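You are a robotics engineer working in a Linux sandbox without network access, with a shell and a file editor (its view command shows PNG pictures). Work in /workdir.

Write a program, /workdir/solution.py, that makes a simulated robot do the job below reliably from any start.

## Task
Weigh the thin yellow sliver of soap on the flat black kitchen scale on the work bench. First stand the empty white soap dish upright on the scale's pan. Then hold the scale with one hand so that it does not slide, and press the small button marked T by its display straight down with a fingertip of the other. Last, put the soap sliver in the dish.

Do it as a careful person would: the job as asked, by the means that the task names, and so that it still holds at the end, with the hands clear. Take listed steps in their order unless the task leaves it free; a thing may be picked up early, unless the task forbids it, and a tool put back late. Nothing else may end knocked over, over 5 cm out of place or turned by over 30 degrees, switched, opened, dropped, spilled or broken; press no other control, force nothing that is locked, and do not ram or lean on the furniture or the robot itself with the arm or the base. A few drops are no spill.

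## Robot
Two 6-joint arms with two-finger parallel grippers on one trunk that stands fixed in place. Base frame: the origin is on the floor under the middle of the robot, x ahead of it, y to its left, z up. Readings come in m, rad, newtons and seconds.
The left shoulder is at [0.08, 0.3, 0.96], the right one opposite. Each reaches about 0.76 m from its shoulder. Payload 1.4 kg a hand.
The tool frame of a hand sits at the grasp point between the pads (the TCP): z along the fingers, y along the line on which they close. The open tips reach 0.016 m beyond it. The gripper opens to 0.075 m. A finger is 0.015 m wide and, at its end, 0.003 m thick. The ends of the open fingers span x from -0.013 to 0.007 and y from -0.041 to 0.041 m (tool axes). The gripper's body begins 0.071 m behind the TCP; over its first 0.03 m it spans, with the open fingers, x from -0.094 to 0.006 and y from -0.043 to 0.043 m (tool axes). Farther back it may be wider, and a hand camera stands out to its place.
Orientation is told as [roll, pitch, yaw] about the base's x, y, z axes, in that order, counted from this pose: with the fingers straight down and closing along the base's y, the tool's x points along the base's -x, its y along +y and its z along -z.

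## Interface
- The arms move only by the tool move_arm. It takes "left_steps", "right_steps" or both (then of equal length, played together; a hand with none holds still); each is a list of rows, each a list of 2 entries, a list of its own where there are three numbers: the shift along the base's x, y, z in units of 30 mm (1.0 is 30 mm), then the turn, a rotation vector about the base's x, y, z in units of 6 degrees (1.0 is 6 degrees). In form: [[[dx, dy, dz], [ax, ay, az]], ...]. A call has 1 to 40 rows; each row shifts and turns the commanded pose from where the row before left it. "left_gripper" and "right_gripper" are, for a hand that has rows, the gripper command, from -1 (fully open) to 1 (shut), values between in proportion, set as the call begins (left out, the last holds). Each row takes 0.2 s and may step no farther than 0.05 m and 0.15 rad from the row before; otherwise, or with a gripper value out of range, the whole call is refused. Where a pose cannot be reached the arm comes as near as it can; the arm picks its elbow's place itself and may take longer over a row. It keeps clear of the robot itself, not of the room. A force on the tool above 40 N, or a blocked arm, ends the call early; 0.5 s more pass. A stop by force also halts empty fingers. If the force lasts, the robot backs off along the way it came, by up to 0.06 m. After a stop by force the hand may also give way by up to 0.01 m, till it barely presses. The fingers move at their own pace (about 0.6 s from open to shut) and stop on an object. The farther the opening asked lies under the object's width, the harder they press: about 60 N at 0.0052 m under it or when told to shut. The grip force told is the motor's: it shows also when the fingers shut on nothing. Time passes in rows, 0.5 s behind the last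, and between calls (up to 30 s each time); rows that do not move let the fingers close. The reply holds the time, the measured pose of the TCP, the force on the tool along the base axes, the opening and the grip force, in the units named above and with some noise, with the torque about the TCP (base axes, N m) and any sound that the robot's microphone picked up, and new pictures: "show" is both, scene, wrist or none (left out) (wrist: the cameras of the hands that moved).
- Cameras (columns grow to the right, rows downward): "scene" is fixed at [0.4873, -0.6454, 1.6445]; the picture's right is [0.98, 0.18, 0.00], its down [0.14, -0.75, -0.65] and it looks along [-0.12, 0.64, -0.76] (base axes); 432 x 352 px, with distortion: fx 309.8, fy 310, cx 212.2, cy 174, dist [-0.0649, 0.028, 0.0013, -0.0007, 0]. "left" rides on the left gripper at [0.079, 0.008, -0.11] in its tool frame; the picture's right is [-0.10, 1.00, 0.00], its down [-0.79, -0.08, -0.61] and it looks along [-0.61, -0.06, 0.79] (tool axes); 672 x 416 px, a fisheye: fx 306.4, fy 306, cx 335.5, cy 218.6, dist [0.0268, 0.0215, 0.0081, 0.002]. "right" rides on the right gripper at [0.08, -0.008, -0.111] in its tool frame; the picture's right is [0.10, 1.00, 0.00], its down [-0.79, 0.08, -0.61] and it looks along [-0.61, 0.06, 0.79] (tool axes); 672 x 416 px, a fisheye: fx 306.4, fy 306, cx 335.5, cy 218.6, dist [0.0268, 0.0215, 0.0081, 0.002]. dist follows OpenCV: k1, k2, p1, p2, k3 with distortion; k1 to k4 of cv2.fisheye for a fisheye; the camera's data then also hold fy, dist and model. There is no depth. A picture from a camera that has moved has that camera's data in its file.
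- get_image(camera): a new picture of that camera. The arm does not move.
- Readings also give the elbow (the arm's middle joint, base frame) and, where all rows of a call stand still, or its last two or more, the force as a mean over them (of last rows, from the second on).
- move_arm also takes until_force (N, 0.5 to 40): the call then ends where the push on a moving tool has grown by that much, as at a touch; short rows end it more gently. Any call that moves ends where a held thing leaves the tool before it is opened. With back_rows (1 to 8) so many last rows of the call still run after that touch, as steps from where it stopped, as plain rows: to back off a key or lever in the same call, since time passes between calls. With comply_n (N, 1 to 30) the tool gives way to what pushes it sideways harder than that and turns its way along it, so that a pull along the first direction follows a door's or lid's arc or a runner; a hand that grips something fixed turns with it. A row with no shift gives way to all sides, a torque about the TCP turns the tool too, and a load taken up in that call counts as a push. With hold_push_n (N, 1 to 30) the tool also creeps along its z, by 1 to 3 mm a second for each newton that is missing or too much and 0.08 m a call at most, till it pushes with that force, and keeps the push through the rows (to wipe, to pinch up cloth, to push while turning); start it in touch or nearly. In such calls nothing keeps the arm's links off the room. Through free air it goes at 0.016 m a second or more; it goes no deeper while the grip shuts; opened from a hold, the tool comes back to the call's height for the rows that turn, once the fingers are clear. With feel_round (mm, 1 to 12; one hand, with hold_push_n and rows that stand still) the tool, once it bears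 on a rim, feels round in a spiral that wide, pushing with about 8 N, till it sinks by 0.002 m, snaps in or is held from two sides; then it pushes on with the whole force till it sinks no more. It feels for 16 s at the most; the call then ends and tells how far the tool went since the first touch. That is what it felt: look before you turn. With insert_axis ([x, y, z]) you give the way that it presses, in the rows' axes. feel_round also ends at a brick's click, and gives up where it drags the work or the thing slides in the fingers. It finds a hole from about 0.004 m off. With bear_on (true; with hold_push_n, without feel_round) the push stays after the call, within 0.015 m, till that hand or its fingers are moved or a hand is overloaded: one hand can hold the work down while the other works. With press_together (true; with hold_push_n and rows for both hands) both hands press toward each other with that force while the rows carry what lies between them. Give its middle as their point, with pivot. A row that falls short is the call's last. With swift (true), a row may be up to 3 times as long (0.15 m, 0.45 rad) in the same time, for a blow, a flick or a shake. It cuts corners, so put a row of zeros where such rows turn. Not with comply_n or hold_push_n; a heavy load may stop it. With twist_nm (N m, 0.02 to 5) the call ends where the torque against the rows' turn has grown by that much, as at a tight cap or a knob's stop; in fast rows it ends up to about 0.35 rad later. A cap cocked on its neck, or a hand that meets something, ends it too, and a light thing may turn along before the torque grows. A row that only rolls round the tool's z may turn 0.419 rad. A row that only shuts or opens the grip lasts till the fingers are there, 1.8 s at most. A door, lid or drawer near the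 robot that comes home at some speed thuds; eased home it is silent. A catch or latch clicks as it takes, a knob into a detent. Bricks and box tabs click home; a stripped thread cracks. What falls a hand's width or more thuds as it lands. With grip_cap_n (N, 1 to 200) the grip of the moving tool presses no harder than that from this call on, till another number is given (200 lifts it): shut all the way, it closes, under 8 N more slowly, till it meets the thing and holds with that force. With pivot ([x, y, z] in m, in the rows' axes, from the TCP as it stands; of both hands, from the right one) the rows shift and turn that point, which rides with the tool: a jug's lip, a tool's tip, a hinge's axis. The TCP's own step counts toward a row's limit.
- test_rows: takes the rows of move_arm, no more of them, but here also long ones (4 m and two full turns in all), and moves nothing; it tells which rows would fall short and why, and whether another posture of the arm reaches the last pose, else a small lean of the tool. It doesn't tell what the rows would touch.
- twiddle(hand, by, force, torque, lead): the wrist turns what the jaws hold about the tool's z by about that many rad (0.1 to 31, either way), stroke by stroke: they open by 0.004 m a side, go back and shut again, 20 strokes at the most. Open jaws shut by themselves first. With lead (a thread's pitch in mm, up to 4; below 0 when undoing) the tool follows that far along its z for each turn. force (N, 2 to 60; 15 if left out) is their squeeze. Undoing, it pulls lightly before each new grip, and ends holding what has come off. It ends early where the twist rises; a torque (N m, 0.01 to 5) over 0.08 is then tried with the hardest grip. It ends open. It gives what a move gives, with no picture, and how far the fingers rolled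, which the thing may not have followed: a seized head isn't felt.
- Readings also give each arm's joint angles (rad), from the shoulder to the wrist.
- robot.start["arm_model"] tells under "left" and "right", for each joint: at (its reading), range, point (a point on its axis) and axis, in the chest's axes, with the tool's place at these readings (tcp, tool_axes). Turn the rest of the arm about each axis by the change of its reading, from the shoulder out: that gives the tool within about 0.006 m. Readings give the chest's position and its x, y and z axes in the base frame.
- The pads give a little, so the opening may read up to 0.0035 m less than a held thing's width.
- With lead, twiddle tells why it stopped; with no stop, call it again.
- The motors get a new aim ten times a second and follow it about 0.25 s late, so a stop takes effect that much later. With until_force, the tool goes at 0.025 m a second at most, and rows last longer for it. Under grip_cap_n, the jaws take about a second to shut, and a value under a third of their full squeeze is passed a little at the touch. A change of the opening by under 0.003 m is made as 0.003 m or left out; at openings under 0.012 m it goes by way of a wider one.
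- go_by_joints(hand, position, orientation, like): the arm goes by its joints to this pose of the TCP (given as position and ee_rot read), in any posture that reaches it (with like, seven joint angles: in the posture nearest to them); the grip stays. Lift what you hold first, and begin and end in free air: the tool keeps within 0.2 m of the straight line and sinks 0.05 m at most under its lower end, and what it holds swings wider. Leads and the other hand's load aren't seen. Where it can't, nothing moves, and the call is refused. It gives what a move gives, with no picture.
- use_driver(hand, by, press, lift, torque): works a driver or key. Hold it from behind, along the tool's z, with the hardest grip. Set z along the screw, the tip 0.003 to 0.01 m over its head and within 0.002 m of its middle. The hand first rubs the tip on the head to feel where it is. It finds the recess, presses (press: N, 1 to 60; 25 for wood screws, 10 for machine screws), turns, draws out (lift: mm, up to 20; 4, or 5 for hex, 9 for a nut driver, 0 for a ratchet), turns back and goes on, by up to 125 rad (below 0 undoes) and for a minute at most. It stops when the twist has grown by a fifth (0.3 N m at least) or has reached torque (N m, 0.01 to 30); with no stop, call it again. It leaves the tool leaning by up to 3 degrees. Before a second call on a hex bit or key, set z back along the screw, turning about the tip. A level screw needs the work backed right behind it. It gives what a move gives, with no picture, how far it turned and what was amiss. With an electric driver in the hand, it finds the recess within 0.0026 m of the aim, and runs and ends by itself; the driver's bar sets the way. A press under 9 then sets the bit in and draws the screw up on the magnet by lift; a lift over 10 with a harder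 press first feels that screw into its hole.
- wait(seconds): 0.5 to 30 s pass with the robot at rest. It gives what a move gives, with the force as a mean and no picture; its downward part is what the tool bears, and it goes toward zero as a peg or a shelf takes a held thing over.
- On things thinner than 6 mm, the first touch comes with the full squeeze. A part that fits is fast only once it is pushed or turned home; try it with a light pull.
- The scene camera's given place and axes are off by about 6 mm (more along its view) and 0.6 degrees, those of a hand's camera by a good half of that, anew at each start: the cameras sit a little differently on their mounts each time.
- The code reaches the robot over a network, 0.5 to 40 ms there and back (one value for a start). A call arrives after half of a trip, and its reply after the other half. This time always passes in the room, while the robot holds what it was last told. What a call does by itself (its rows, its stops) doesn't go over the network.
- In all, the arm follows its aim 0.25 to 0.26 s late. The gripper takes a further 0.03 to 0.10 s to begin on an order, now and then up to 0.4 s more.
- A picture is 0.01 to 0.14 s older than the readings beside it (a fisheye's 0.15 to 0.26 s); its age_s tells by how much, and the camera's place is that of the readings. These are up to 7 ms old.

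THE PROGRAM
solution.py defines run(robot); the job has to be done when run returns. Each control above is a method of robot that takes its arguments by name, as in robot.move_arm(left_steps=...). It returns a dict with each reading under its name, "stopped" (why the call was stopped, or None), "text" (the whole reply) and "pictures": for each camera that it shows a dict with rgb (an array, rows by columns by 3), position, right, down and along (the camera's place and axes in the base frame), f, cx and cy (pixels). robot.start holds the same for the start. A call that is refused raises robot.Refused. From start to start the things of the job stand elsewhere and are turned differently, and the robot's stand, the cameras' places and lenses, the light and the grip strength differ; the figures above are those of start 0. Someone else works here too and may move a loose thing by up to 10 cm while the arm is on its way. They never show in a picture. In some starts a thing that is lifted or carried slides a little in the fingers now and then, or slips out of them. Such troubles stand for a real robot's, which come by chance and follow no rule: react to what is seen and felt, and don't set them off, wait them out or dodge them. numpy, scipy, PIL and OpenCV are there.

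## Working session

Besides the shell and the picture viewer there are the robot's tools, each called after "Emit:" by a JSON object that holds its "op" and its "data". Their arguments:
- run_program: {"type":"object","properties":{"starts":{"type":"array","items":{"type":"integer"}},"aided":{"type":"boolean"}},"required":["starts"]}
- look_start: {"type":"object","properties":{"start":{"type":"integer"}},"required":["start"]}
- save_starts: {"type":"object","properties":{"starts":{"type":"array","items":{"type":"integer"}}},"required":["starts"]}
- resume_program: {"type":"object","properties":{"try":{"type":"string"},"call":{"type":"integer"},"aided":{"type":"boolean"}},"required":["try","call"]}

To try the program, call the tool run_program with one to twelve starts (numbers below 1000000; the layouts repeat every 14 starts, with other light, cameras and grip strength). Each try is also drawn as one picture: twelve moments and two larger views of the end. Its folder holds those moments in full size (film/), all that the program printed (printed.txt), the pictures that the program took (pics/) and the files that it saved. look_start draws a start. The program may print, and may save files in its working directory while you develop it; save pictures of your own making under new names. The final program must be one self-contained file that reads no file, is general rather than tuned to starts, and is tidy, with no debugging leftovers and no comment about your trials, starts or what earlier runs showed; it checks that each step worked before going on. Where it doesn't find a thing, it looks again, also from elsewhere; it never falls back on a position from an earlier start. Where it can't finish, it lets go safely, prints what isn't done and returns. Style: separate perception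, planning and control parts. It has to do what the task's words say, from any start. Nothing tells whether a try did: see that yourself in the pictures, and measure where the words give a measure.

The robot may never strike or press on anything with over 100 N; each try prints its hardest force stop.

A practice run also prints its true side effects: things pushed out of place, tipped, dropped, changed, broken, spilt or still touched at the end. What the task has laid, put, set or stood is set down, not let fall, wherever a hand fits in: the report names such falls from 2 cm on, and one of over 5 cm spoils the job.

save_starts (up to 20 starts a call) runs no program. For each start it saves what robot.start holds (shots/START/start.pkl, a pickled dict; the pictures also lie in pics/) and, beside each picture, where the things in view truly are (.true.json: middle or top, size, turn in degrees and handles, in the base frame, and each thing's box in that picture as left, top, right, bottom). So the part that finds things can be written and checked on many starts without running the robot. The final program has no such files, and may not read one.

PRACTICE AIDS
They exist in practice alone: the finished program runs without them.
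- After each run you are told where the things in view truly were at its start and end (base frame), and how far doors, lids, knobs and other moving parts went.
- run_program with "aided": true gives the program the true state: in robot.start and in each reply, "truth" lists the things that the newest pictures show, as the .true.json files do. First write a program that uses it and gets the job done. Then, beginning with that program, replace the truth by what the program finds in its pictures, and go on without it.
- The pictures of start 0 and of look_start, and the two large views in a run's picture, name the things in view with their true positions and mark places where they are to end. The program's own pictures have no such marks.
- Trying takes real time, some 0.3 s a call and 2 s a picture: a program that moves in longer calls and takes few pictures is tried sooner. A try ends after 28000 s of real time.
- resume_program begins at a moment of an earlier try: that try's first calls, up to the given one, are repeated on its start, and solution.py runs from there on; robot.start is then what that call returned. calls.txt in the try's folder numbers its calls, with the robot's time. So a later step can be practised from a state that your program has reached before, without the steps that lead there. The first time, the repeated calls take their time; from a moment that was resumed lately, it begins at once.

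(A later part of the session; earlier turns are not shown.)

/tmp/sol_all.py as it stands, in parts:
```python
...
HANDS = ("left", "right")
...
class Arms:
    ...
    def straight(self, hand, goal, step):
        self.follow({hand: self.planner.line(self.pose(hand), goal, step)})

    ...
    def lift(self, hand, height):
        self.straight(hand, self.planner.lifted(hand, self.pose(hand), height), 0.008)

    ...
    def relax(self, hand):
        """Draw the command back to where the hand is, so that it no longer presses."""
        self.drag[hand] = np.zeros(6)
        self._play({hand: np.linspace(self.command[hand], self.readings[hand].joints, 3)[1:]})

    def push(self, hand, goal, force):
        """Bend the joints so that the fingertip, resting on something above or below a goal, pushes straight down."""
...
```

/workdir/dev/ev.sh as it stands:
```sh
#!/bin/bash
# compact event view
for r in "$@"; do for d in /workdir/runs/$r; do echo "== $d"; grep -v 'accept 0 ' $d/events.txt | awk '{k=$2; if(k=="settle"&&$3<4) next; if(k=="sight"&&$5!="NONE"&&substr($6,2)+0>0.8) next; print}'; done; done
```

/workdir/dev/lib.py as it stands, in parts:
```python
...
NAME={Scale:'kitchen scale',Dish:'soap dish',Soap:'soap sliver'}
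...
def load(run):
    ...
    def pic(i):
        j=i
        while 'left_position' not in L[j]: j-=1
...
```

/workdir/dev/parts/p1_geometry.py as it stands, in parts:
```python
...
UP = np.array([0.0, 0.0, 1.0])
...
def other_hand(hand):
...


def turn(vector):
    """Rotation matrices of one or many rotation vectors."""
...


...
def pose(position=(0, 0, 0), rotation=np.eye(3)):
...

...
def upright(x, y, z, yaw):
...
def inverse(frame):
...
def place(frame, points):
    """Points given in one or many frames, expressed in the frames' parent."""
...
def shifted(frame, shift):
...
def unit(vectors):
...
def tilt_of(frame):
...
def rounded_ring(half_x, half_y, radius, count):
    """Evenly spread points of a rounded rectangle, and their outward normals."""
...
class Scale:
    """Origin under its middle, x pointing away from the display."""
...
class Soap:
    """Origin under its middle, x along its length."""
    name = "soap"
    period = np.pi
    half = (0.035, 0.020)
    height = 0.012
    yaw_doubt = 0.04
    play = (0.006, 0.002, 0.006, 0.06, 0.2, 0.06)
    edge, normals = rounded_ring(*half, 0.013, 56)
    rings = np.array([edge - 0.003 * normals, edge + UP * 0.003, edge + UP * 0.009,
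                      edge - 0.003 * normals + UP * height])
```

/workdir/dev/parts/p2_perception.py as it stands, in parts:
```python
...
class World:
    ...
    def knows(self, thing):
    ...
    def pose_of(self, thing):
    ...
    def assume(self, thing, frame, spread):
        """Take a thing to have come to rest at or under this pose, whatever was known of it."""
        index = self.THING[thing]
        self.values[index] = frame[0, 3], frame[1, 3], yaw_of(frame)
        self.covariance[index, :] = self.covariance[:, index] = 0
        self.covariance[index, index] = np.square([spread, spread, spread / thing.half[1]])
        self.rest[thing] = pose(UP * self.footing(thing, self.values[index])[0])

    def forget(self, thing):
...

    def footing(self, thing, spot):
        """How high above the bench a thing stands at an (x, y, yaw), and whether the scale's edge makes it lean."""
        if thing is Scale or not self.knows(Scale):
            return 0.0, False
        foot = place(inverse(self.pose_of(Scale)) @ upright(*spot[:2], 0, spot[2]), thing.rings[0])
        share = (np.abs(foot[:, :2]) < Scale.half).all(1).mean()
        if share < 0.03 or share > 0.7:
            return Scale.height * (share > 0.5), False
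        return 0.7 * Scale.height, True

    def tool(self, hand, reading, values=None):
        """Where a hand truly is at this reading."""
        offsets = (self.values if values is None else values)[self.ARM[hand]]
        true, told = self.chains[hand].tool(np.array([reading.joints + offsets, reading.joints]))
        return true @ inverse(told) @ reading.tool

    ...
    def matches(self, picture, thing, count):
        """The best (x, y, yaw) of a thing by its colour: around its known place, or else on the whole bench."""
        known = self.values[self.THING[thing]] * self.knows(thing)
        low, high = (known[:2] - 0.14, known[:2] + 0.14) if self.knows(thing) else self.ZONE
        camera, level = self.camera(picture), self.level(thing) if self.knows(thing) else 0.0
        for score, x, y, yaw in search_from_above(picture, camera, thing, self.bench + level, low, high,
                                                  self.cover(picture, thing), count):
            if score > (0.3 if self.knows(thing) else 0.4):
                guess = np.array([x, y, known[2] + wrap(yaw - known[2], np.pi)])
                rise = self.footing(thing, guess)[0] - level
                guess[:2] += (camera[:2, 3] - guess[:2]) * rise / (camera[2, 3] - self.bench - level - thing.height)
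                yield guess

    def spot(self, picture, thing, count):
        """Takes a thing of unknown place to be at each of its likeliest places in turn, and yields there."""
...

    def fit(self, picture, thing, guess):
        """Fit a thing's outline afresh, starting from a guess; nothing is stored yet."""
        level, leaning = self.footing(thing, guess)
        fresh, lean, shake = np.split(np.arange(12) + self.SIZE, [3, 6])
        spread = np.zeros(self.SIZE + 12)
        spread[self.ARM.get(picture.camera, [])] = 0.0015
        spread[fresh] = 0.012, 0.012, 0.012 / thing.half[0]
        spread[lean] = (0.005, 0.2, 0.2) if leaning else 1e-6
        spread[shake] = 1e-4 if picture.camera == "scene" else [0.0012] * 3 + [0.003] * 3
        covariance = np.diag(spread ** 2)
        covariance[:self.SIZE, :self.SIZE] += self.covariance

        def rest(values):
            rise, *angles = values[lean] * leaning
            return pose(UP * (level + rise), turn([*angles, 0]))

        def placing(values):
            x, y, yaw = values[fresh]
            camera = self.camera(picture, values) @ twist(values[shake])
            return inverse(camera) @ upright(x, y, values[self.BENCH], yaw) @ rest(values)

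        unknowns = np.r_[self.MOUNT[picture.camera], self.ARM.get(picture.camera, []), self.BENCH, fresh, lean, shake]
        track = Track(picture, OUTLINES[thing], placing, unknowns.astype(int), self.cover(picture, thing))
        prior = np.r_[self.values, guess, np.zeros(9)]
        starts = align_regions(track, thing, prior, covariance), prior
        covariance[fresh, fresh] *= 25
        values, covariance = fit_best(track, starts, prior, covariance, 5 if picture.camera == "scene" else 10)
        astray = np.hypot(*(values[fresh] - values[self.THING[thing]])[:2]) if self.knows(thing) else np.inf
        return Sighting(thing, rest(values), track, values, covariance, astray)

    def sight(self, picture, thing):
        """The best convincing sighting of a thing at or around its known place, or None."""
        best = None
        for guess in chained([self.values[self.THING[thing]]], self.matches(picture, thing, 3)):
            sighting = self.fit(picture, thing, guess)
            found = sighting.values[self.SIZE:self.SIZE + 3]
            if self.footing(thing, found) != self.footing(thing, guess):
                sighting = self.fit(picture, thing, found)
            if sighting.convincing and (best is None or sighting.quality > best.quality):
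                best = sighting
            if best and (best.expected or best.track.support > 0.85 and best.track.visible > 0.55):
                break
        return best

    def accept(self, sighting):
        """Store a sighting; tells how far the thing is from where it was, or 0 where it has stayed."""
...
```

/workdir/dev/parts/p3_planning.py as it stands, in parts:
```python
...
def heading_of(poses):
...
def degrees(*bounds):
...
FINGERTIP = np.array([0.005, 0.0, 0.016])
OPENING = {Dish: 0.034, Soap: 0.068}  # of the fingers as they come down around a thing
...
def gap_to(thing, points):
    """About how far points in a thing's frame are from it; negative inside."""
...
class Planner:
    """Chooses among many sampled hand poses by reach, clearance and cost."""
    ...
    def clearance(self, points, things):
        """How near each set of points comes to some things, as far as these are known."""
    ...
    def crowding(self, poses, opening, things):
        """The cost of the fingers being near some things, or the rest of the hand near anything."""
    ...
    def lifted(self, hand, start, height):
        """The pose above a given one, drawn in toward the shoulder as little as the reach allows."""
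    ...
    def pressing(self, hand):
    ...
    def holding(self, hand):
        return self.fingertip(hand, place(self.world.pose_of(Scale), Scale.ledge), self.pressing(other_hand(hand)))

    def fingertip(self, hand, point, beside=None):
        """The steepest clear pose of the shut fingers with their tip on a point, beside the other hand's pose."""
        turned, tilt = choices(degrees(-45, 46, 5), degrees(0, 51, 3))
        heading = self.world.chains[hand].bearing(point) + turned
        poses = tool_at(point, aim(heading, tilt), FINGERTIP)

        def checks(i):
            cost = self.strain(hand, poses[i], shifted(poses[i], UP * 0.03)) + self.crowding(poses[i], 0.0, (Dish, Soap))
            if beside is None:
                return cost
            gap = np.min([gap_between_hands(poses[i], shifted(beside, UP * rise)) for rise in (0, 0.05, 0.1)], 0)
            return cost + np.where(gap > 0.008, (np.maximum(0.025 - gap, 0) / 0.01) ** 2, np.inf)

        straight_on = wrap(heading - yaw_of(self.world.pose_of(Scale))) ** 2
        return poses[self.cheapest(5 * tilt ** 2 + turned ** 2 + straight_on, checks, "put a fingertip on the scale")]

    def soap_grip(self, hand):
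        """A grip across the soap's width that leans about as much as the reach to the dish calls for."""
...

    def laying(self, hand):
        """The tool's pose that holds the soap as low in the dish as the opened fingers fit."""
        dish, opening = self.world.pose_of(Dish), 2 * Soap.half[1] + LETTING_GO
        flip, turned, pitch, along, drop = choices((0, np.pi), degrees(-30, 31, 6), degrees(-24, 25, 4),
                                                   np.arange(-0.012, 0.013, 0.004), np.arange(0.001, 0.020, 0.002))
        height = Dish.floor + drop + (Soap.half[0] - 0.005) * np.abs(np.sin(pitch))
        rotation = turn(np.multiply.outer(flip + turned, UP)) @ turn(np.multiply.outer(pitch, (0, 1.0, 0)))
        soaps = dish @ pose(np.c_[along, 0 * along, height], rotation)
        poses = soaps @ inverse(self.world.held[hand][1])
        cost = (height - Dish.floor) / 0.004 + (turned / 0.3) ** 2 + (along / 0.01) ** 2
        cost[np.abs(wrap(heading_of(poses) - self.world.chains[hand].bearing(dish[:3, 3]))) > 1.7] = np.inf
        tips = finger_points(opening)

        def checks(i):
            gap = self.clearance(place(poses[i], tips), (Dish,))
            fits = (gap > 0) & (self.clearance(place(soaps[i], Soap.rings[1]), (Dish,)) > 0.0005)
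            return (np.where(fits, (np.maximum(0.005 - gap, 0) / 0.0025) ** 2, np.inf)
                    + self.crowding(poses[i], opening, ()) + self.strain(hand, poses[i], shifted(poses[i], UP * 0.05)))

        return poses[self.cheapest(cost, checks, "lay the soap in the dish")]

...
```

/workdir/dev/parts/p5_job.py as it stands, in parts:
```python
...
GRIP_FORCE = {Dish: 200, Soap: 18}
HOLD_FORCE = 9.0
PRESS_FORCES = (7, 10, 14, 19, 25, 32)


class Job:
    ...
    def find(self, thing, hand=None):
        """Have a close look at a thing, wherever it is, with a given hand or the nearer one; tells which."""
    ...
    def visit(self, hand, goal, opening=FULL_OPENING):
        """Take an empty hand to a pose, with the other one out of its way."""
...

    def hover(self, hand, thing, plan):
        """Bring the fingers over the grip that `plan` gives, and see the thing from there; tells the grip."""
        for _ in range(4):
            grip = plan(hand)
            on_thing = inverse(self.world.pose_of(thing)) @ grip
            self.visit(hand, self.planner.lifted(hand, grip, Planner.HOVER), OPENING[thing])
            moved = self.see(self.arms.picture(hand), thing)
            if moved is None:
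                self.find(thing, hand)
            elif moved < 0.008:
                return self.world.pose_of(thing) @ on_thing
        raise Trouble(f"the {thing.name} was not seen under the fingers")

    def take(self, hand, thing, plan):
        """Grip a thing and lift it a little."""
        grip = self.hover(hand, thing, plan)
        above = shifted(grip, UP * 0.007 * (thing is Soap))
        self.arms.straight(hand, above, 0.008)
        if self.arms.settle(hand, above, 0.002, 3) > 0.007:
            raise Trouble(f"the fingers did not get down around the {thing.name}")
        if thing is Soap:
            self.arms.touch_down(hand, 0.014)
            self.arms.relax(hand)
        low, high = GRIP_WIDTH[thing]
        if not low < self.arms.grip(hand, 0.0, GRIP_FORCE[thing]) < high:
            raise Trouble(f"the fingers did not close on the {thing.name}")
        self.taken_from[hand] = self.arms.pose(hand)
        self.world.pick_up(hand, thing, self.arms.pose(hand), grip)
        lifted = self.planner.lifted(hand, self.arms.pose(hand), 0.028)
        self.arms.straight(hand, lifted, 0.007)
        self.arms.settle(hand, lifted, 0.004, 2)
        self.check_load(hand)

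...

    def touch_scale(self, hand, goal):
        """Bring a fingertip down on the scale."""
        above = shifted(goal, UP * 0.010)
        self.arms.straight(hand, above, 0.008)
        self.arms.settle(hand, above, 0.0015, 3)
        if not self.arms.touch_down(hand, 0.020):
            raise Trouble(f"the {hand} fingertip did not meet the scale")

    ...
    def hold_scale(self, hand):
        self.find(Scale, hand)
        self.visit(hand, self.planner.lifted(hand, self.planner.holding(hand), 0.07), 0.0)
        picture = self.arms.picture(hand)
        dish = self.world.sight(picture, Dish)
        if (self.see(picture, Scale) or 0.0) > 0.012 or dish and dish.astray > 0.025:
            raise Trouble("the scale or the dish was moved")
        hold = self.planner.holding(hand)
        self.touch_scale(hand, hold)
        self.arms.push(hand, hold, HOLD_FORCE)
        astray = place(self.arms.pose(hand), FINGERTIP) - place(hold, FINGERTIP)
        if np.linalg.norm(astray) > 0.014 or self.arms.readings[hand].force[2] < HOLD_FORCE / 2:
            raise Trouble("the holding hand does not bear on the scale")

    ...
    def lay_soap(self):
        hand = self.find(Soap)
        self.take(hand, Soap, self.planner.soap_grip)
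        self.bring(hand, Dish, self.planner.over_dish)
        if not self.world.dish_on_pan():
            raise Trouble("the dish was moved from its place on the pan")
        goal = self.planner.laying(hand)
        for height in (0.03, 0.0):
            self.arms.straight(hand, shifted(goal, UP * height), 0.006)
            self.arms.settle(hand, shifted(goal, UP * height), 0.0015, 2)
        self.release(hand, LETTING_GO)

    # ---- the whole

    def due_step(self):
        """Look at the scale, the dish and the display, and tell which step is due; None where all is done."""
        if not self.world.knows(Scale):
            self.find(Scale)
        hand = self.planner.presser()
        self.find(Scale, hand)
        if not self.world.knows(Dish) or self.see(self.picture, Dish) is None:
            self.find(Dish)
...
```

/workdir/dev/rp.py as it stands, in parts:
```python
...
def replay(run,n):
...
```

```bash
cd /workdir/dev; mkdir -p bak1; cp parts/* bak1/; python - <<'E'
p='parts/p2_perception.py';s=open(p).read()
def rep(a,b):
    global s
    assert s.count(a)==1,(s.count(a),a)
    s=s.replace(a,b)
rep("""        self.rest[thing] = pose(UP * self.footing(thing, self.values[index])[0])
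""","""        self.rest[thing] = self.footings(thing, self.values[index])[0]
""")
a=s.index("    def footing(self");b=s.index("    def tool(self, hand")
s=s[:a]+'''    def footings(self, thing, spot):
        """The ways in which a thing may be raised and lean at an (x, y, yaw), the likeliest first."""
        if thing is Scale or not self.knows(Scale):
            return [pose()]
        here = inverse(self.pose_of(Scale)) @ upright(*spot[:2], self.bench, spot[2])
        gaps = ((here[:3, 3] - Scale.edge) * Scale.normals).sum(1)
        gap, outward = gaps.max(), Scale.normals[gaps.argmax()] @ here[:3, :3]
        reach = (thing.rings[0] @ outward).max()
        lean = np.arctan2(1.1 * Scale.height, reach + np.clip(gap, 0, reach))
        ways = [(gap, pose(UP * Scale.height)), (reach - gap, pose()),
                (max(-gap, gap - reach), pose(UP * reach * np.sin(lean), turn(lean * np.cross(UP, outward))))]
        ways = [way for doubt, way in sorted(ways, key=lambda entry: entry[0]) if doubt < 0.012]
        return ways + [pose(UP * Scale.height * (gap < 0)) @ Soap.on_side] * (thing is Soap)

'''+s[b:]
rep("""                rise = self.footing(thing, guess)[0] - level
""","""                rise = self.footings(thing, guess)[0][2, 3] - level
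""")
rep('''    def fit(self, picture, thing, guess):
        """Fit a thing's outline afresh, starting from a guess; nothing is stored yet."""
        level, leaning = self.footing(thing, guess)
''','''    def fit(self, picture, thing, guess):
        """Fit a thing's outline afresh, in whichever way it rests at a guessed place; nothing is stored yet."""
        sightings = []
        for footing in self.footings(thing, guess):
            sightings.append(self.fit_resting(picture, thing, guess, footing))
            if sightings[-1].track.support > 0.88:
                break
        return max(sightings, key=lambda sighting: sighting.quality + 0.05 * (sighting is sightings[0]))

    def fit_resting(self, picture, thing, guess, footing):
        leaning = tilt_of(footing) > 0
''')
rep("spread[lean] = (0.005, 0.2, 0.2) if leaning else 1e-6","spread[lean] = (0.003, 0.08, 0.08) if leaning else 1e-6")
rep("""            return pose(UP * (level + rise), turn([*angles, 0]))
""","""            return pose(footing[:3, 3] + UP * rise, turn([*angles, 0]) @ footing[:3, :3])
""")
rep("""            if self.footing(thing, found) != self.footing(thing, guess):
""","""            if np.abs(self.footings(thing, found)[0] - self.footings(thing, guess)[0])[2, 3] > 0.002:
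""")
open(p,'w').write(s)

p='parts/p1_geometry.py';s=open(p).read()
rep("""    edge, normals = rounded_ring(*half, 0.013, 56)
""","""    on_side = pose((0, height / 2, half[1]), turn((np.pi / 2, 0, 0)))
    edge, normals = rounded_ring(*half, 0.013, 56)
""")
open(p,'w').write(s)

p='parts/p3_planning.py';s=open(p).read()
rep('''    def fingertip(self, hand, point, beside=None):''','''    def fingertip(self, hand, point, clear_of=(Dish, Soap), beside=None):''')
rep("""        return self.fingertip(hand, place(self.world.pose_of(Scale), Scale.ledge), self.pressing(other_hand(hand)))
""","""        ledge = place(self.world.pose_of(Scale), Scale.ledge)
        return self.fingertip(hand, ledge, beside=self.pressing(other_hand(hand)))
""")
rep("self.crowding(poses[i], 0.0, (Dish, Soap))","self.crowding(poses[i], 0.0, clear_of)")
rep('"put a fingertip on the scale"','"put a fingertip there"')
rep('''    def laying(self, hand):''','''    def can_grip_soap(self, hand):
        try:
            self.soap_grip(hand)
        except NoWay:
            return False
        return tilt_of(self.world.pose_of(Soap)) < 0.1

    def way_out(self, hand):
        """The level direction that takes the soap away from the scale, or else nearer to the hand's shoulder."""
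        soap, scale = self.world.pose_of(Soap), self.world.pose_of(Scale)
        if self.clearance(place(soap, Soap.edge) * (1, 1, 0), (Scale,)) > 0.025:
            return unit((self.world.chains[hand].shoulder - soap[:3, 3]) * (1, 1, 0))
        away = unit((soap[:3, 3] - place(scale, Scale.pan)) * (1, 1, 0))
        return unit(away + (0, np.sign(away[1]), 0))

    def dragging(self, hand):
        """The pose of the shut fingers with their tip on the soap's upper face, toward its way out."""
        soap = self.world.pose_of(Soap)
        face = place(soap, Soap.rings[[0, -1]].reshape(-1, 3))
        face = face[face[:, 2] >= np.median(face[:, 2])]
        outer = face[(face @ self.way_out(hand)).argmax()]
        return self.fingertip(hand, 0.6 * face.mean(0) + 0.4 * outer, (Dish,))

    def laying(self, hand):''')
open(p,'w').write(s)

p='parts/p5_job.py';s=open(p).read()
rep('''    def hover(self, hand, thing, plan):
        """Bring the fingers over the grip that `plan` gives, and see the thing from there; tells the grip."""
        for _ in range(4):
            grip = plan(hand)
            on_thing = inverse(self.world.pose_of(thing)) @ grip
            self.visit(hand, self.planner.lifted(hand, grip, Planner.HOVER), OPENING[thing])
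''','''    def hover(self, hand, thing, plan, opening):
        """Bring the fingers over the pose that `plan` gives, and see the thing from there; tells that pose."""
        for _ in range(4):
            goal = plan(hand)
            on_thing = inverse(self.world.pose_of(thing)) @ goal
            self.visit(hand, self.planner.lifted(hand, goal, Planner.HOVER), opening)
''')
rep("grip = self.hover(hand, thing, plan)","grip = self.hover(hand, thing, plan, OPENING[thing])")
rep('''    def touch_scale(self, hand, goal):
        """Bring a fingertip down on the scale."""''','''    def touch(self, hand, thing, goal):
        """Bring a fingertip down on a thing."""''')
rep('did not meet the scale")','did not meet the {thing.name}")')
s=s.replace("self.touch_scale(hand, ","self.touch(hand, Scale, ")
rep('''        hand = self.find(Soap)
        self.take(''','''        hand = self.find(Soap)
        if not self.planner.can_grip_soap(hand):
            return self.draw_soap_clear(hand)
        self.take(''')
rep('''    # ---- the whole
''','''    def draw_soap_clear(self, hand):
        """Slide the soap with a fingertip toward a place where the fingers fit around it."""
        goal = self.hover(hand, Soap, self.planner.dragging, 0.0)
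        shift = 0.035 * self.planner.way_out(hand)
        self.touch(hand, Soap, goal)
        self.arms.push(hand, goal, DRAG_FORCE)
        self.arms.straight(hand, shifted(self.arms.pose(hand), shift), 0.004)
        self.arms.relax(hand)
        self.arms.lift(hand, 0.04)
        self.world.assume(Soap, shifted(self.world.pose_of(Soap), shift), 0.02)

    # ---- the whole
''')
rep("HOLD_FORCE = 9.0\n","HOLD_FORCE = 9.0\nDRAG_FORCE = 3.0\n")
open(p,'w').write(s)
E
cat > t17.py <<'E'
# refit the staged-drop pictures
from lib import *
import rp
def go(run,idx,thing,n0):
    L,ch,W,pic=rp.replay(run,n0)
    for i in idx:
        p=pic(i);t=[t for t in L[i]['truth'] if t['name']==NAME[thing] and 'centre' in t][0]
        if not W.knows(thing): next(W.spot(p,thing,1),None)
        t0=time.time();s=W.sight(p,thing)
        if s:
            W.accept(s);P=W.pose_of(thing);c=place(P,(0,0,thing.height/2))
            print(run,i,p.camera,f's{s.track.support:.2f} tilt{np.degrees(tilt_of(P)):.0f}/{t.get("tilt")}',(c-t['centre'])*1e3,f'{time.time()-t0:.1f}s')
        else: print(run,i,'NONE')
    return W
go('015_start0',[24,27,31,33,35],Dish,24)
go('015_start2',[22,25,29,31,33],Dish,22)
go('015_start5',[23,26,30,32,34],Dish,23)
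for r,i in (('014_start0',[90]),('014_start1',[92]),('014_start2',[93]),('014_start3',[89,91,93,95,97,99])):
    W=go(r,i,Soap,i[0]);P=Planner(W);t0=time.time();print(P.can_grip_soap('right'),time.time()-t0,P.way_out('right')*100)
    g=P.dragging('right');print(place(inverse(W.pose_of(Soap))@g,FINGERTIP)*1e3,np.degrees([np.pi-tilt_of(g),heading_of(g)]))
E
OMP_NUM_THREADS=1 python t17.py
```

```text
015_start0 24 right s0.83 tilt21/22 [ 1.6 11.1 -1.5] 0.4s
015_start0 27 left s1.00 tilt18/22 [0.7 2.  0.3] 0.1s
015_start0 31 left s0.71 tilt22/22 [1.  2.4 0.2] 0.2s
015_start0 33 left s1.00 tilt20/22 [-0.1  1.4 -0.9] 0.1s
015_start0 35 left s0.82 tilt21/22 [ 0.6  0.5 -2.1] 0.2s
015_start2 22 right s0.79 tilt18/22 [ 1.5 12.4 -2.4] 0.7s
015_start2 25 left s0.98 tilt20/22 [14.  -1.2  2.3] 0.2s
015_start2 29 left s0.95 tilt22/22 [14.9 -0.1  1.8] 0.2s
015_start2 31 left s0.82 tilt21/22 [14.1 -0.4  3.7] 0.2s
015_start2 33 left s0.69 tilt22/22 [16.1 -2.1  1. ] 0.2s
015_start5 23 right s0.80 tilt22/26 [-2.1  6.2 -0.8] 0.2s
015_start5 26 left s1.00 tilt23/26 [-3.4 -1.3  1.6] 0.2s
015_start5 30 left s0.96 tilt27/26 [ 7.1 -7.   1.9] 0.2s
015_start5 32 left s1.00 tilt23/26 [-1.7 -0.4  1.7] 0.3s
015_start5 34 left s0.91 tilt27/26 [ 5.3 -9.5  2. ] 0.2s
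014_start0 90 NONE
True 0.06537580490112305 [-97.9  20.2   0. ]
[-11.9  -5.3  12. ] [ 0. -6.]
014_start1 92 NONE
True 0.06757640838623047 [-99.8   6.6   0. ]
[-10.1   6.6  12. ] [9.  5.3]
014_start2 93 right s1.00 tilt0/0 [ 10.2 -11.2  -1.8] 0.5s
False 4.089956521987915 [ -5.1 -99.9   0. ]
[-10.2  -6.6  12. ] [ 9.  16.5]
014_start3 89 NONE
014_start3 91 NONE
014_start3 93 NONE
014_start3 95 NONE
014_start3 97 NONE
014_start3 99 NONE
True 0.06656408309936523 [-99.9   5.1   0. ]
[-11.1   6.1  12. ] [ 6.  -8.7]
```

```bash
cd /workdir/dev; python - <<'E'
s=open('t17.py').read()
s=s.replace("        if not W.knows(thing): next(W.spot(p,thing,1),None)\n","        if i==idx[0]: W.assume(thing,upright(t['centre'][0]+.01,t['centre'][1]+.005,0,np.radians(t['yaw']+10)),0.02)\n")
s=s.replace("go('015_start0'","#").replace("go('015_start2'","#").replace("go('015_start5'","#")
open('t17.py','w').write(s)
E
OMP_NUM_THREADS=1 python t17.py
```

```text
014_start0 90 right s0.98 tilt0/0 [ 3.1 -4.4 -2.9] 0.1s
True 2.269115447998047 [-16.6 -98.6   0. ]
[10.2  6.6 12. ] [12.   7.7]
014_start1 92 right s1.00 tilt0/0 [  8.3 -11.5  -2.1] 0.4s
False 3.9089322090148926 [  4.7 -99.9   0. ]
[10.2  6.6 12. ] [24.  12.8]
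014_start2 93 right s1.00 tilt0/0 [ 10.2 -10.7  -1.8] 0.4s
False 3.983410596847534 [ -5.  -99.9   0. ]
[-10.2  -6.6  12. ] [ 9.  16.6]
014_start3 89 right s0.88 tilt87/90 [15.4  5.5 -0.8] 0.3s
014_start3 91 right s1.00 tilt89/90 [21.5  9.5  1.2] 0.3s
014_start3 93 right s0.90 tilt88/90 [21.9  9.9 -2.4] 0.3s
014_start3 95 right s0.88 tilt87/90 [21.2  9.7 -2.9] 0.3s
014_start3 97 right s1.00 tilt90/90 [19.6 11.  -2.1] 0.3s
014_start3 99 right s1.00 tilt90/90 [19.5  9.2 -2.2] 0.3s
False 3.565922975540161 [  -1.8 -100.     0. ]
[-12.8  10.3   8.4] [21.   4.6]
```

```bash
cd /workdir/dev; python - <<'E'
p='parts/p3_planning.py';s=open(p).read()
a=s.index("        face = place(soap, Soap.rings[[0");b=s.index("    def laying(self")
s=s[:a]+'''        corners = place(soap, Soap.rings.reshape(-1, 3))
        inside = 0.6 * corners.mean(0) + 0.4 * corners[(corners @ self.way_out(hand)).argmax()]
        plumb = inside + np.arange(0, 0.04, 0.001)[:, None] * UP
        return self.fingertip(hand, plumb[(gap_to(Soap, place(inverse(soap), plumb)) > 0).argmax()], (Dish,))

'''+s[b:]
open(p,'w').write(s)
E
OMP_NUM_THREADS=1 python t17.py | grep '^\['; sed -i 's/^STAGE=.*/STAGE=(Soap,0.05,0.13)/' parts/s1_stage.py; cat parts/p[1-5]_*.py parts/s1_stage.py parts/p9_dev.py > ../solution.py
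```

```text
[10.6  7.7 12.8] [12.   7.6]
[10.6  7.7 12.8] [24.  12.7]
[-10.6  -7.7  12.8] [12.  16.4]
[-13.8  20.1   7.2] [21.   4.7]
```

Emit:
{"op": "run_program", "data": {"starts": [1,2,3], "aided": true}}

```text
start 1: the program ran to its end; ended at 175 s after 110 calls; force stops 0; side effects: none; picture: runs/016_start1/film.png
truly, at the start (base frame, m): soap dish middle [0.459, 0.213, 0.883], turned -54.0 degrees; kitchen scale pan top [0.561, 0.0, 0.878], turned -79.0 degrees; kitchen scale middle [0.543, -0.004, 0.869], turned -79.0 degrees; kitchen scale tare button middle [0.469, -0.075, 0.879], slid to -0.0 (shut 0.0, open 0.002); soap sliver middle [0.529, -0.315, 0.866], turned -110.0 degrees; soap dish top [0.459, 0.213, 0.865], turned -54.0 degrees; rechargeable battery middle [0.7, -0.17, 0.885], turned 90.0 degrees; rechargeable battery middle [0.72, -0.22, 0.885], turned 90.0 degrees; carbon monoxide alarm middle [0.751, -0.331, 0.899], turned -100.0 degrees; alarm test button middle [0.753, -0.312, 0.937], slid to -0.0 (shut 0.0, open 0.003); refill pot middle [0.73, -0.46, 0.9], turned 90.0 degrees; rechargeable battery middle [0.72, -0.12, 0.885], turned 90.0 degrees; rechargeable battery middle [0.7, -0.07, 0.885], turned 90.0 degrees; travel pot middle [0.71, -0.545, 0.892], turned 90.0 degrees; folded glasses middle [0.71, 0.39, 0.881], turned -98.0 degrees; dental drawer middle [0.582, 0.0, 0.665], slid to 0.0 (shut 0.0, open 0.35)
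truly, at the end (base frame, m): soap dish middle [0.56, -0.002, 0.901], turned -149.0 degrees; kitchen scale pan top [0.561, 0.0, 0.878], turned -79.0 degrees; kitchen scale middle [0.543, -0.004, 0.869], turned -79.0 degrees; kitchen scale tare button middle [0.469, -0.075, 0.879], slid to -0.0 (shut 0.0, open 0.002); soap sliver middle [0.563, -0.001, 0.888], turned -148.0 degrees; soap dish top [0.56, -0.002, 0.883], turned -149.0 degrees
truly, parts that move: kitchen scale tare button slides from 0 (shut) to 2 (open) mm: -0 at the start, -0 to 2 on the way, -0 at the end; alarm test button slides from 0 (shut) to 3 (open) mm: -0 at the start, -0 to -0 on the way, -0 at the end; dental drawer slides from 0 (shut) to 350 (open) mm: 0 at the start, 0 to 0 on the way, 0 at the end; alarm battery contact slides from 0 (shut) to 2 (open) mm: -0 at the start, -0 to -0 on the way, -0 at the end; alarm battery cover turns from 0 (shut) to 165 (open) degrees: 165 at the start, 165 to 165 on the way, 165 at the end; tester probe arm turns from 0 (shut) to 105 (open) degrees: 100 at the start, 100 to 100 on the way, 100 at the end
staged drop at 0.09
Trouble: stopped in row 10 (right hand): the held thing left the tool; the commanded pose is now the measured one
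Done: the soap lies in the dish on the tared scale.

start 2: the program ran to its end; ended at 255 s after 175 calls; force stops 0; side effects: none; picture: runs/016_start2/film.png
truly, at the start (base frame, m): soap dish middle [0.519, 0.19, 0.883], turned -84.0 degrees; kitchen scale pan top [0.527, -0.06, 0.878], turned -68.0 degrees; kitchen scale middle [0.51, -0.067, 0.869], turned -68.0 degrees; kitchen scale tare button middle [0.451, -0.15, 0.879], slid to -0.0 (shut 0.0, open 0.002); soap sliver middle [0.441, -0.311, 0.866], turned 20.0 degrees; soap dish top [0.519, 0.19, 0.865], turned -84.0 degrees; folded glasses middle [0.71, 0.34, 0.881], turned -98.0 degrees; rechargeable battery middle [0.7, -0.22, 0.885], turned 90.0 degrees; rechargeable battery middle [0.72, -0.27, 0.885], turned 90.0 degrees; rechargeable battery middle [0.72, -0.17, 0.885], turned 90.0 degrees; rechargeable battery middle [0.7, -0.12, 0.885], turned 90.0 degrees; carbon monoxide alarm middle [0.751, -0.381, 0.899], turned -100.0 degrees; alarm test button middle [0.753, -0.362, 0.937], slid to -0.0 (shut 0.0, open 0.003); dental drawer middle [0.582, -0.05, 0.665], slid to 0.0 (shut 0.0, open 0.35); refill pot middle [0.73, -0.51, 0.9], turned 90.0 degrees; measuring jug middle [0.75, 0.15, 0.932], turned -170.0 degrees
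truly, at the end (base frame, m): soap dish middle [0.528, -0.057, 0.901], turned 150.0 degrees; kitchen scale pan top [0.527, -0.06, 0.878], turned -68.0 degrees; kitchen scale middle [0.51, -0.067, 0.869], turned -68.0 degrees; kitchen scale tare button middle [0.451, -0.15, 0.879], slid to -0.0 (shut 0.0, open 0.002); soap sliver middle [0.525, -0.054, 0.888], turned -24.0 degrees; soap dish top [0.528, -0.057, 0.883], turned 150.0 degrees
truly, parts that move: kitchen scale tare button slides from 0 (shut) to 2 (open) mm: -0 at the start, -0 to 2 on the way, -0 at the end; alarm test button slides from 0 (shut) to 3 (open) mm: -0 at the start, -0 to -0 on the way, -0 at the end; dental drawer slides from 0 (shut) to 350 (open) mm: 0 at the start, 0 to 0 on the way, 0 at the end; alarm battery contact slides from 0 (shut) to 2 (open) mm: -0 at the start, -0 to -0 on the way, -0 at the end; alarm battery cover turns from 0 (shut) to 165 (open) degrees: 165 at the start, 165 to 165 on the way, 165 at the end; tester probe arm turns from 0 (shut) to 105 (open) degrees: 100 at the start, 100 to 100 on the way, 100 at the end
staged drop at 0.102
Trouble: staged
Done: the soap lies in the dish on the tared scale.

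start 3: the program ran to its end; ended at 200 s after 134 calls; force stops 0; side effects: none; picture: runs/016_start3/film.png
truly, at the start (base frame, m): soap dish middle [0.415, 0.151, 0.883], turned 45.0 degrees; kitchen scale pan top [0.515, -0.06, 0.878], turned -103.0 degrees; kitchen scale middle [0.497, -0.056, 0.869], turned -103.0 degrees; kitchen scale tare button middle [0.401, -0.09, 0.879], slid to -0.0 (shut 0.0, open 0.002); soap sliver middle [0.45, -0.33, 0.866], turned 51.0 degrees; soap dish top [0.415, 0.151, 0.865], turned 45.0 degrees; folded glasses middle [0.66, 0.34, 0.881], turned -98.0 degrees; rechargeable battery middle [0.65, -0.22, 0.885], turned 90.0 degrees; rechargeable battery middle [0.67, -0.27, 0.885], turned 90.0 degrees; rechargeable battery middle [0.67, -0.17, 0.885], turned 90.0 degrees; rechargeable battery middle [0.65, -0.12, 0.885], turned 90.0 degrees; carbon monoxide alarm middle [0.701, -0.381, 0.899], turned -100.0 degrees; alarm test button middle [0.703, -0.362, 0.937], slid to -0.0 (shut 0.0, open 0.003); measuring jug middle [0.7, 0.15, 0.932], turned -170.0 degrees; refill pot middle [0.68, -0.51, 0.9], turned 90.0 degrees; rechargeable battery middle [0.67, -0.07, 0.885], turned 90.0 degrees
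truly, at the end (base frame, m): soap dish middle [0.515, -0.063, 0.901], turned 24.0 degrees; kitchen scale pan top [0.515, -0.06, 0.878], turned -103.0 degrees; kitchen scale middle [0.497, -0.056, 0.869], turned -103.0 degrees; kitchen scale tare button middle [0.401, -0.09, 0.879], slid to -0.0 (shut 0.0, open 0.002); soap sliver middle [0.517, -0.061, 0.888], turned 26.0 degrees; soap dish top [0.515, -0.063, 0.883], turned 24.0 degrees; folded glasses middle [0.66, 0.34, 0.881], turned -98.0 degrees
truly, parts that move: kitchen scale tare button slides from 0 (shut) to 2 (open) mm: -0 at the start, -0 to 2 on the way, -0 at the end; alarm test button slides from 0 (shut) to 3 (open) mm: -0 at the start, -0 to -0 on the way, -0 at the end; dental drawer slides from 0 (shut) to 350 (open) mm: 0 at the start, 0 to 0 on the way, 0 at the end; alarm battery contact slides from 0 (shut) to 2 (open) mm: -0 at the start, -0 to -0 on the way, -0 at the end; alarm battery cover turns from 0 (shut) to 165 (open) degrees: 165 at the start, 165 to 165 on the way, 165 at the end; tester probe arm turns from 0 (shut) to 105 (open) degrees: 100 at the start, 100 to 100 on the way, 100 at the end
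staged drop at 0.089
Trouble: staged
Done: the soap lies in the dish on the tared scale.
```

```bash
cd /workdir/dev; OMP_NUM_THREADS=1 python tr.py 016_start1 016_start2 016_start3 | cut -c1-150 | awk '/^==/ || $1>60'; ./ev.sh 016_start2 | awk '$1>75' | cut -c1-120
```

```text
== 016_start1
72 lay_soap.take.grip soap sliver [ 529. -315.  866. -110.] -> [ 532. -316.  866. -111.]
73 lay_soap.take.straight soap sliver [ 532. -316.  866. -111.] -> [ 531. -316.  887. -111.]
74 lay_soap.take.settle.straight soap sliver [ 531. -316.  887. -111.] -> [ 534. -317.  897. -111.]
75 lay_soap.take.settle.straight soap sliver [ 534. -317.  897. -111.] -> [ 531. -316.  892. -111.]
77 lay_soap.bring.carry stopped: stopped in row 10 (right hand): the held thing left the tool; the commanded pose is now the measured one heard: None
77 lay_soap.bring.carry soap sliver [ 531. -316.  892. -111.] -> [ 535. -232.  866. -119.]
95 lay_soap.take.straight soap sliver [ 536. -233.  866. -119.] -> [ 534. -233.  887. -119.]
96 lay_soap.take.settle.straight soap sliver [ 534. -233.  887. -119.] -> [ 536. -233.  895. -119.]
98 lay_soap.bring.carry.carry soap sliver [ 536. -233.  895. -119.] -> [ 565.    0.  957. -147.]
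100 lay_soap.straight soap sliver [ 565.    0.  957. -147.] -> [ 561.   -1.  922. -148.]
103 lay_soap.straight soap sliver [ 561.   -1.  925. -148.] -> [ 561.   -2.  897. -148.]
104 lay_soap.settle.straight soap sliver [ 561.   -2.  897. -148.] -> [ 559.   -1.  891. -148.]
105 lay_soap.settle.straight soap sliver [ 559.   -1.  891. -148.] -> [ 562.   -2.  898. -148.]
106 lay_soap.release.grip soap sliver [ 562.   -2.  898. -148.] -> [ 563.   -1.  888. -148.]
== 016_start2
74 stand_dish.take.straight soap dish [ 497.  -72.  901. -167.] -> [ 490.  -74.  915. -167.]
75 stand_dish.take.settle.straight soap dish [ 490.  -74.  915. -167.] -> [ 498.  -71.  930. -167.]
77 stand_dish.bring.carry.carry soap dish [ 498.  -71.  930. -167.] -> [526. -59. 926. 148.]
81 stand_dish.set_down.straight soap dish [526. -58. 924. 147.] -> [524. -60. 905. 150.]
82 d_dish.set_down.touch_down.sink.straight soap dish [524. -60. 905. 150.] -> [524. -59. 902. 150.]
83 d_dish.set_down.touch_down.sink.straight soap dish [524. -59. 902. 150.] -> [527. -58. 902. 150.]
111 ss_button.touch.touch_down.sink.straight stopped: None heard: click
136 lay_soap.take.straight soap sliver [ 441. -312.  866.   19.] -> [ 439. -312.  890.   19.]
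137 lay_soap.take.settle.straight soap sliver [ 439. -312.  890.   19.] -> [ 441. -312.  895.   19.]
139 lay_soap.bring.carry soap sliver [ 441. -312.  895.   19.] -> [ 493. -153.  941.   -9.]
140 lay_soap.bring.carry.grip stopped: None heard: click
140 lay_soap.bring.carry.grip soap sliver [ 493. -153.  941.   -9.] -> [ 495. -157.  884.  -10.]
160 lay_soap.take.straight soap sliver [ 495. -157.  884.  -10.] -> [ 492. -158.  908.  -10.]
161 lay_soap.take.settle.straight soap sliver [ 492. -158.  908.  -10.] -> [ 494. -157.  912.  -10.]
163 lay_soap.bring.carry.carry soap sliver [ 494. -157.  912.  -10.] -> [529. -52. 964. -24.]
165 lay_soap.straight soap sliver [529. -52. 964. -24.] -> [523. -56. 933. -24.]
167 lay_soap.settle.straight soap sliver [523. -56. 935. -24.] -> [527. -53. 936. -24.]
168 lay_soap.straight soap sliver [527. -53. 936. -24.] -> [523. -56. 901. -24.]
169 lay_soap.settle.straight soap sliver [523. -56. 901. -24.] -> [525. -55. 910. -24.]
170 lay_soap.settle.straight soap sliver [525. -55. 910. -24.] -> [524. -54. 901. -24.]
171 lay_soap.release.grip soap sliver [524. -54. 901. -24.] -> [525. -54. 888. -24.]
== 016_start3
75 lay_soap.take.straight soap sliver [ 450. -330.  866.   51.] -> [ 449. -330.  891.   51.]
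77 lay_soap.bring.carry soap sliver [ 449. -330.  891.   51.] -> [ 492. -153.  956.   35.]
78 lay_soap.bring.carry.grip soap sliver [ 492. -153.  956.   35.] -> [ 498. -175.  866.  -17.]
99 lay_soap.draw_soap_clear.straight soap sliver [ 498. -175.  866.  -17.] -> [ 500. -202.  866.  -17.]
120 lay_soap.take.straight soap sliver [ 500. -201.  866.  -17.] -> [ 498. -202.  888.  -17.]
121 lay_soap.take.settle.straight soap sliver [ 498. -202.  888.  -17.] -> [ 500. -201.  896.  -17.]
123 lay_soap.bring.carry.carry soap sliver [ 500. -201.  896.  -17.] -> [516. -64. 964.  26.]
124 y_soap.bring.carry.carry.settle.straight soap sliver [516. -64. 964.  26.] -> [517. -63. 959.  26.]
126 lay_soap.straight soap sliver [517. -63. 959.  26.] -> [513. -62. 922.  26.]
127 lay_soap.straight soap sliver [513. -62. 922.  26.] -> [516. -61. 900.  26.]
128 lay_soap.settle.straight soap sliver [516. -61. 900.  26.] -> [518. -61. 890.  26.]
== /workdir/runs/016_start2
76 refit_held True [  7.2 -46.2  47.3] tilt1
79 refit_held True [  7.4 -46.6  47.5] tilt1
79 sight right scale NONE
85 touch_down True tip41.2 F[5.9 5.3 3.1] load16.9
87 grip 21.1
90 soap_in_dish False
95 sight left dish v1.00 s0.69 lv18 tilt0 [550. -71.]
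102 touch_down True tip20.7 F[-1.  -1.3  4.7]
103 push 9.0 clicks1 tip[-93.3  55.4  19.3] tilt43 F[-0.2  0.2  6.5] lead[-32.4  31.  -44.5]
105 sight right scale v0.71 s0.80 lv0 tilt0 [518.5 -76.8]
114 touch_down True tip17.9 F[ 2.  -0.2  5.5]
115 push 7 clicks2 tip[-84.5 -56.5  17.6] tilt6 F[-4.1 -1.8  4.8] lead[ -5.7  -1.3 -18.7]
123 soap_in_dish False
123 display_is_zero True
133 touch_down True tip3.1 F[-0.2  1.9  9.3]
135 grip 39.4
138 refit_held True [ 3.4  0.1 20.6] tilt1
138 laying [ 0.   0.  19.1] pitch4 tool34
140 grip 55.4
142 grip 0.0
143 grip 0.0
147 soap_in_dish False
157 touch_down True tip20.9 F[-0.5  1.1  7.1]
159 grip 39.4
162 refit_held True [10.2 -0.5 25.4] tilt16
162 laying [-0.   0.  13.2] pitch8 tool38
164 refit_held True [10.1  0.5 25.8] tilt8
164 laying [-0.   0.  13.2] pitch8 tool38
170 settle 4.0
171 grip 46.4
174 soap_in_dish True
174 display_is_zero False
```

```bash
cd /workdir/dev; cat > t18.py <<'E'
from lib import *
for f in sorted(glob.glob('../runs/0[01]*/log.pkl')):
    if f.split('/')[2]<'008': continue
    L=pickle.load(open(f,'rb'));last={}
    for i,d in enumerate(L):
        for t in d.get('truth') or []:
            if t['name'] in NAME.values() and 'centre' in t:
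                v=np.r_[np.array(t['centre'])*1e3,t['yaw']]
                tag=d['tag']
                if t['name'] in last and np.hypot(*(v-last[t['name']])[:2])>8 and not any(w in tag for w in('carry','take.s','take.g','set_down','lay_soap.s','draw_soap_clear.straight')):
                    j=max(k for k in range(i) if 'left_position' in L[k])
                    print(f.split('/')[2],i,tag[-34:],t['name'],last[t['name']],'d',v-last[t['name']],'t',d.get('clock'),[int(1e3*min(np.linalg.norm(np.array(x[h+'_position'])-last[t['name']][:3]/1e3) for h in HANDS)) for x in (L[j],d) if 'left_position' in x])
                last[t['name']]=v
E
OMP_NUM_THREADS=1 python t18.py
```

```text
009_start6 31 tare.visit.transit soap dish [ 557.  -43.  901. -143.] d [-31.  -1.   0.   0.] t 59.2 [163, 138]
010_start7 75 lay_soap.take.hover.visit.transit soap sliver [ 420. -251.  866. -115.] d [67. -9.  0.  1.] t 125.3 [156, 52]
010_start8 7 tand_dish.take.hover.visit.transit soap dish [509. 152. 883.  -2.] d [-58.  63.   0.   0.] t 15.3 [135, 77]
012_start22 86 lay_soap.release.grip soap sliver [587. -19. 901.  23.] d [  8.  -3. -13.   7.] t 129.7 [23, 23]
012_start23 7 tand_dish.take.hover.visit.transit soap dish [458. 232. 883. -23.] d [-43. -83.   0.   1.] t 14.4 [299, 78]
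013_start28 7 tand_dish.take.hover.visit.transit soap dish [493. 178. 883. -13.] d [ 58. -40.   0.   0.] t 13.9 [242, 81]
013_start35 66 lay_soap.take.hover.visit.transit soap sliver [ 420. -251.  866. -115.] d [ 76. -39.   0.   3.] t 105.2 [179, 52]
013_start37 7 tand_dish.take.hover.visit.transit soap dish [458. 232. 883. -23.] d [-53.  15.   0.   0.] t 14.1 [290, 76]
013_start38 7 tand_dish.take.hover.visit.transit soap dish [507. 180. 883. -62.] d [ 30. -45.   0.  -3.] t 14.4 [222, 86]
013_start39 65 lay_soap.take.hover.visit.transit soap sliver [ 556. -245.  866.   58.] d [-16. -72.   0.   0.] t 106.2 [190, 61]
014_start0 7 tand_dish.take.hover.visit.transit soap dish [493. 178. 883. -13.] d [ 16. -61.   0.   1.] t 14.0 [246, 80]
014_start3 7 tand_dish.take.hover.visit.transit soap dish [415. 151. 883.  45.] d [46. 39.  0.  0.] t 13.0 [216, 82]
014_start5 7 tand_dish.take.hover.visit.transit soap dish [479. 207. 883.  44.] d [-69. -55.   0.  -2.] t 14.0 [312, 81]
015_start1 88 lay_soap.take.hover.visit.transit soap sliver [ 529. -315.  866. -110.] d [66.  1.  0. -2.] t 147.9 [177, 57]
015_start5 89 lay_soap.take.hover.visit.transit soap sliver [ 612. -398.  866.   -2.] d [ 8. 52.  0. -1.] t 148.9 [192, 49]
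016_start2 34 tare.hold_scale.touch.straight soap dish [ 526.  -64.  901. -167.] d [-30.  -8.   0.   0.] t 60.2 [138, 123]
```

```bash
cd /workdir/dev; python - <<'E'
import json
d=json.load(open('/workdir/shots/0/pics/000_scene.true.json'))
print(d.keys())
for t in d['things']:
    if 'scale' in t['name'] or 'soap' in t['name']: print(t)
E
```

```text
dict_keys(['time_s', 'things'])
{'name': 'soap dish', 'centre': [0.493, 0.178, 0.883], 'size': [0.116, 0.09, 0.047], 'yaw': -13.0, 'tilt': 0, 'foot_top_z': [0.86, 0.907], 'box': [240, 129, 274, 154]}
{'name': 'kitchen scale pan', 'top': [0.538, -0.07, 0.878], 'size': [0.146, 0.14], 'yaw': -90.0}
{'name': 'kitchen scale', 'centre': [0.52, -0.07, 0.869], 'size': [0.17, 0.22, 0.018], 'yaw': -90.0, 'tilt': 0, 'foot_top_z': [0.86, 0.878], 'box': [218, 176, 295, 230]}
{'name': 'kitchen scale tare button', 'centre': [0.434, -0.125, 0.879], 'handles': [[0.434, -0.125, 0.881]], 'moves': 'slides', 'axis': [0.0, 0.0, -1.0], 'now': -0.0, 'shut_open': [0.0, 0.002], 'box': [224, 209, 230, 214]}
{'name': 'soap sliver', 'centre': [0.422, -0.364, 0.866], 'size': [0.07, 0.04, 0.012], 'yaw': 126.0, 'tilt': 0, 'foot_top_z': [0.86, 0.872], 'box': [196, 278, 219, 307]}
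{'name': 'soap dish', 'top': [0.493, 0.178, 0.865], 'size': [0.07, 0.05], 'yaw': -13.0}
```

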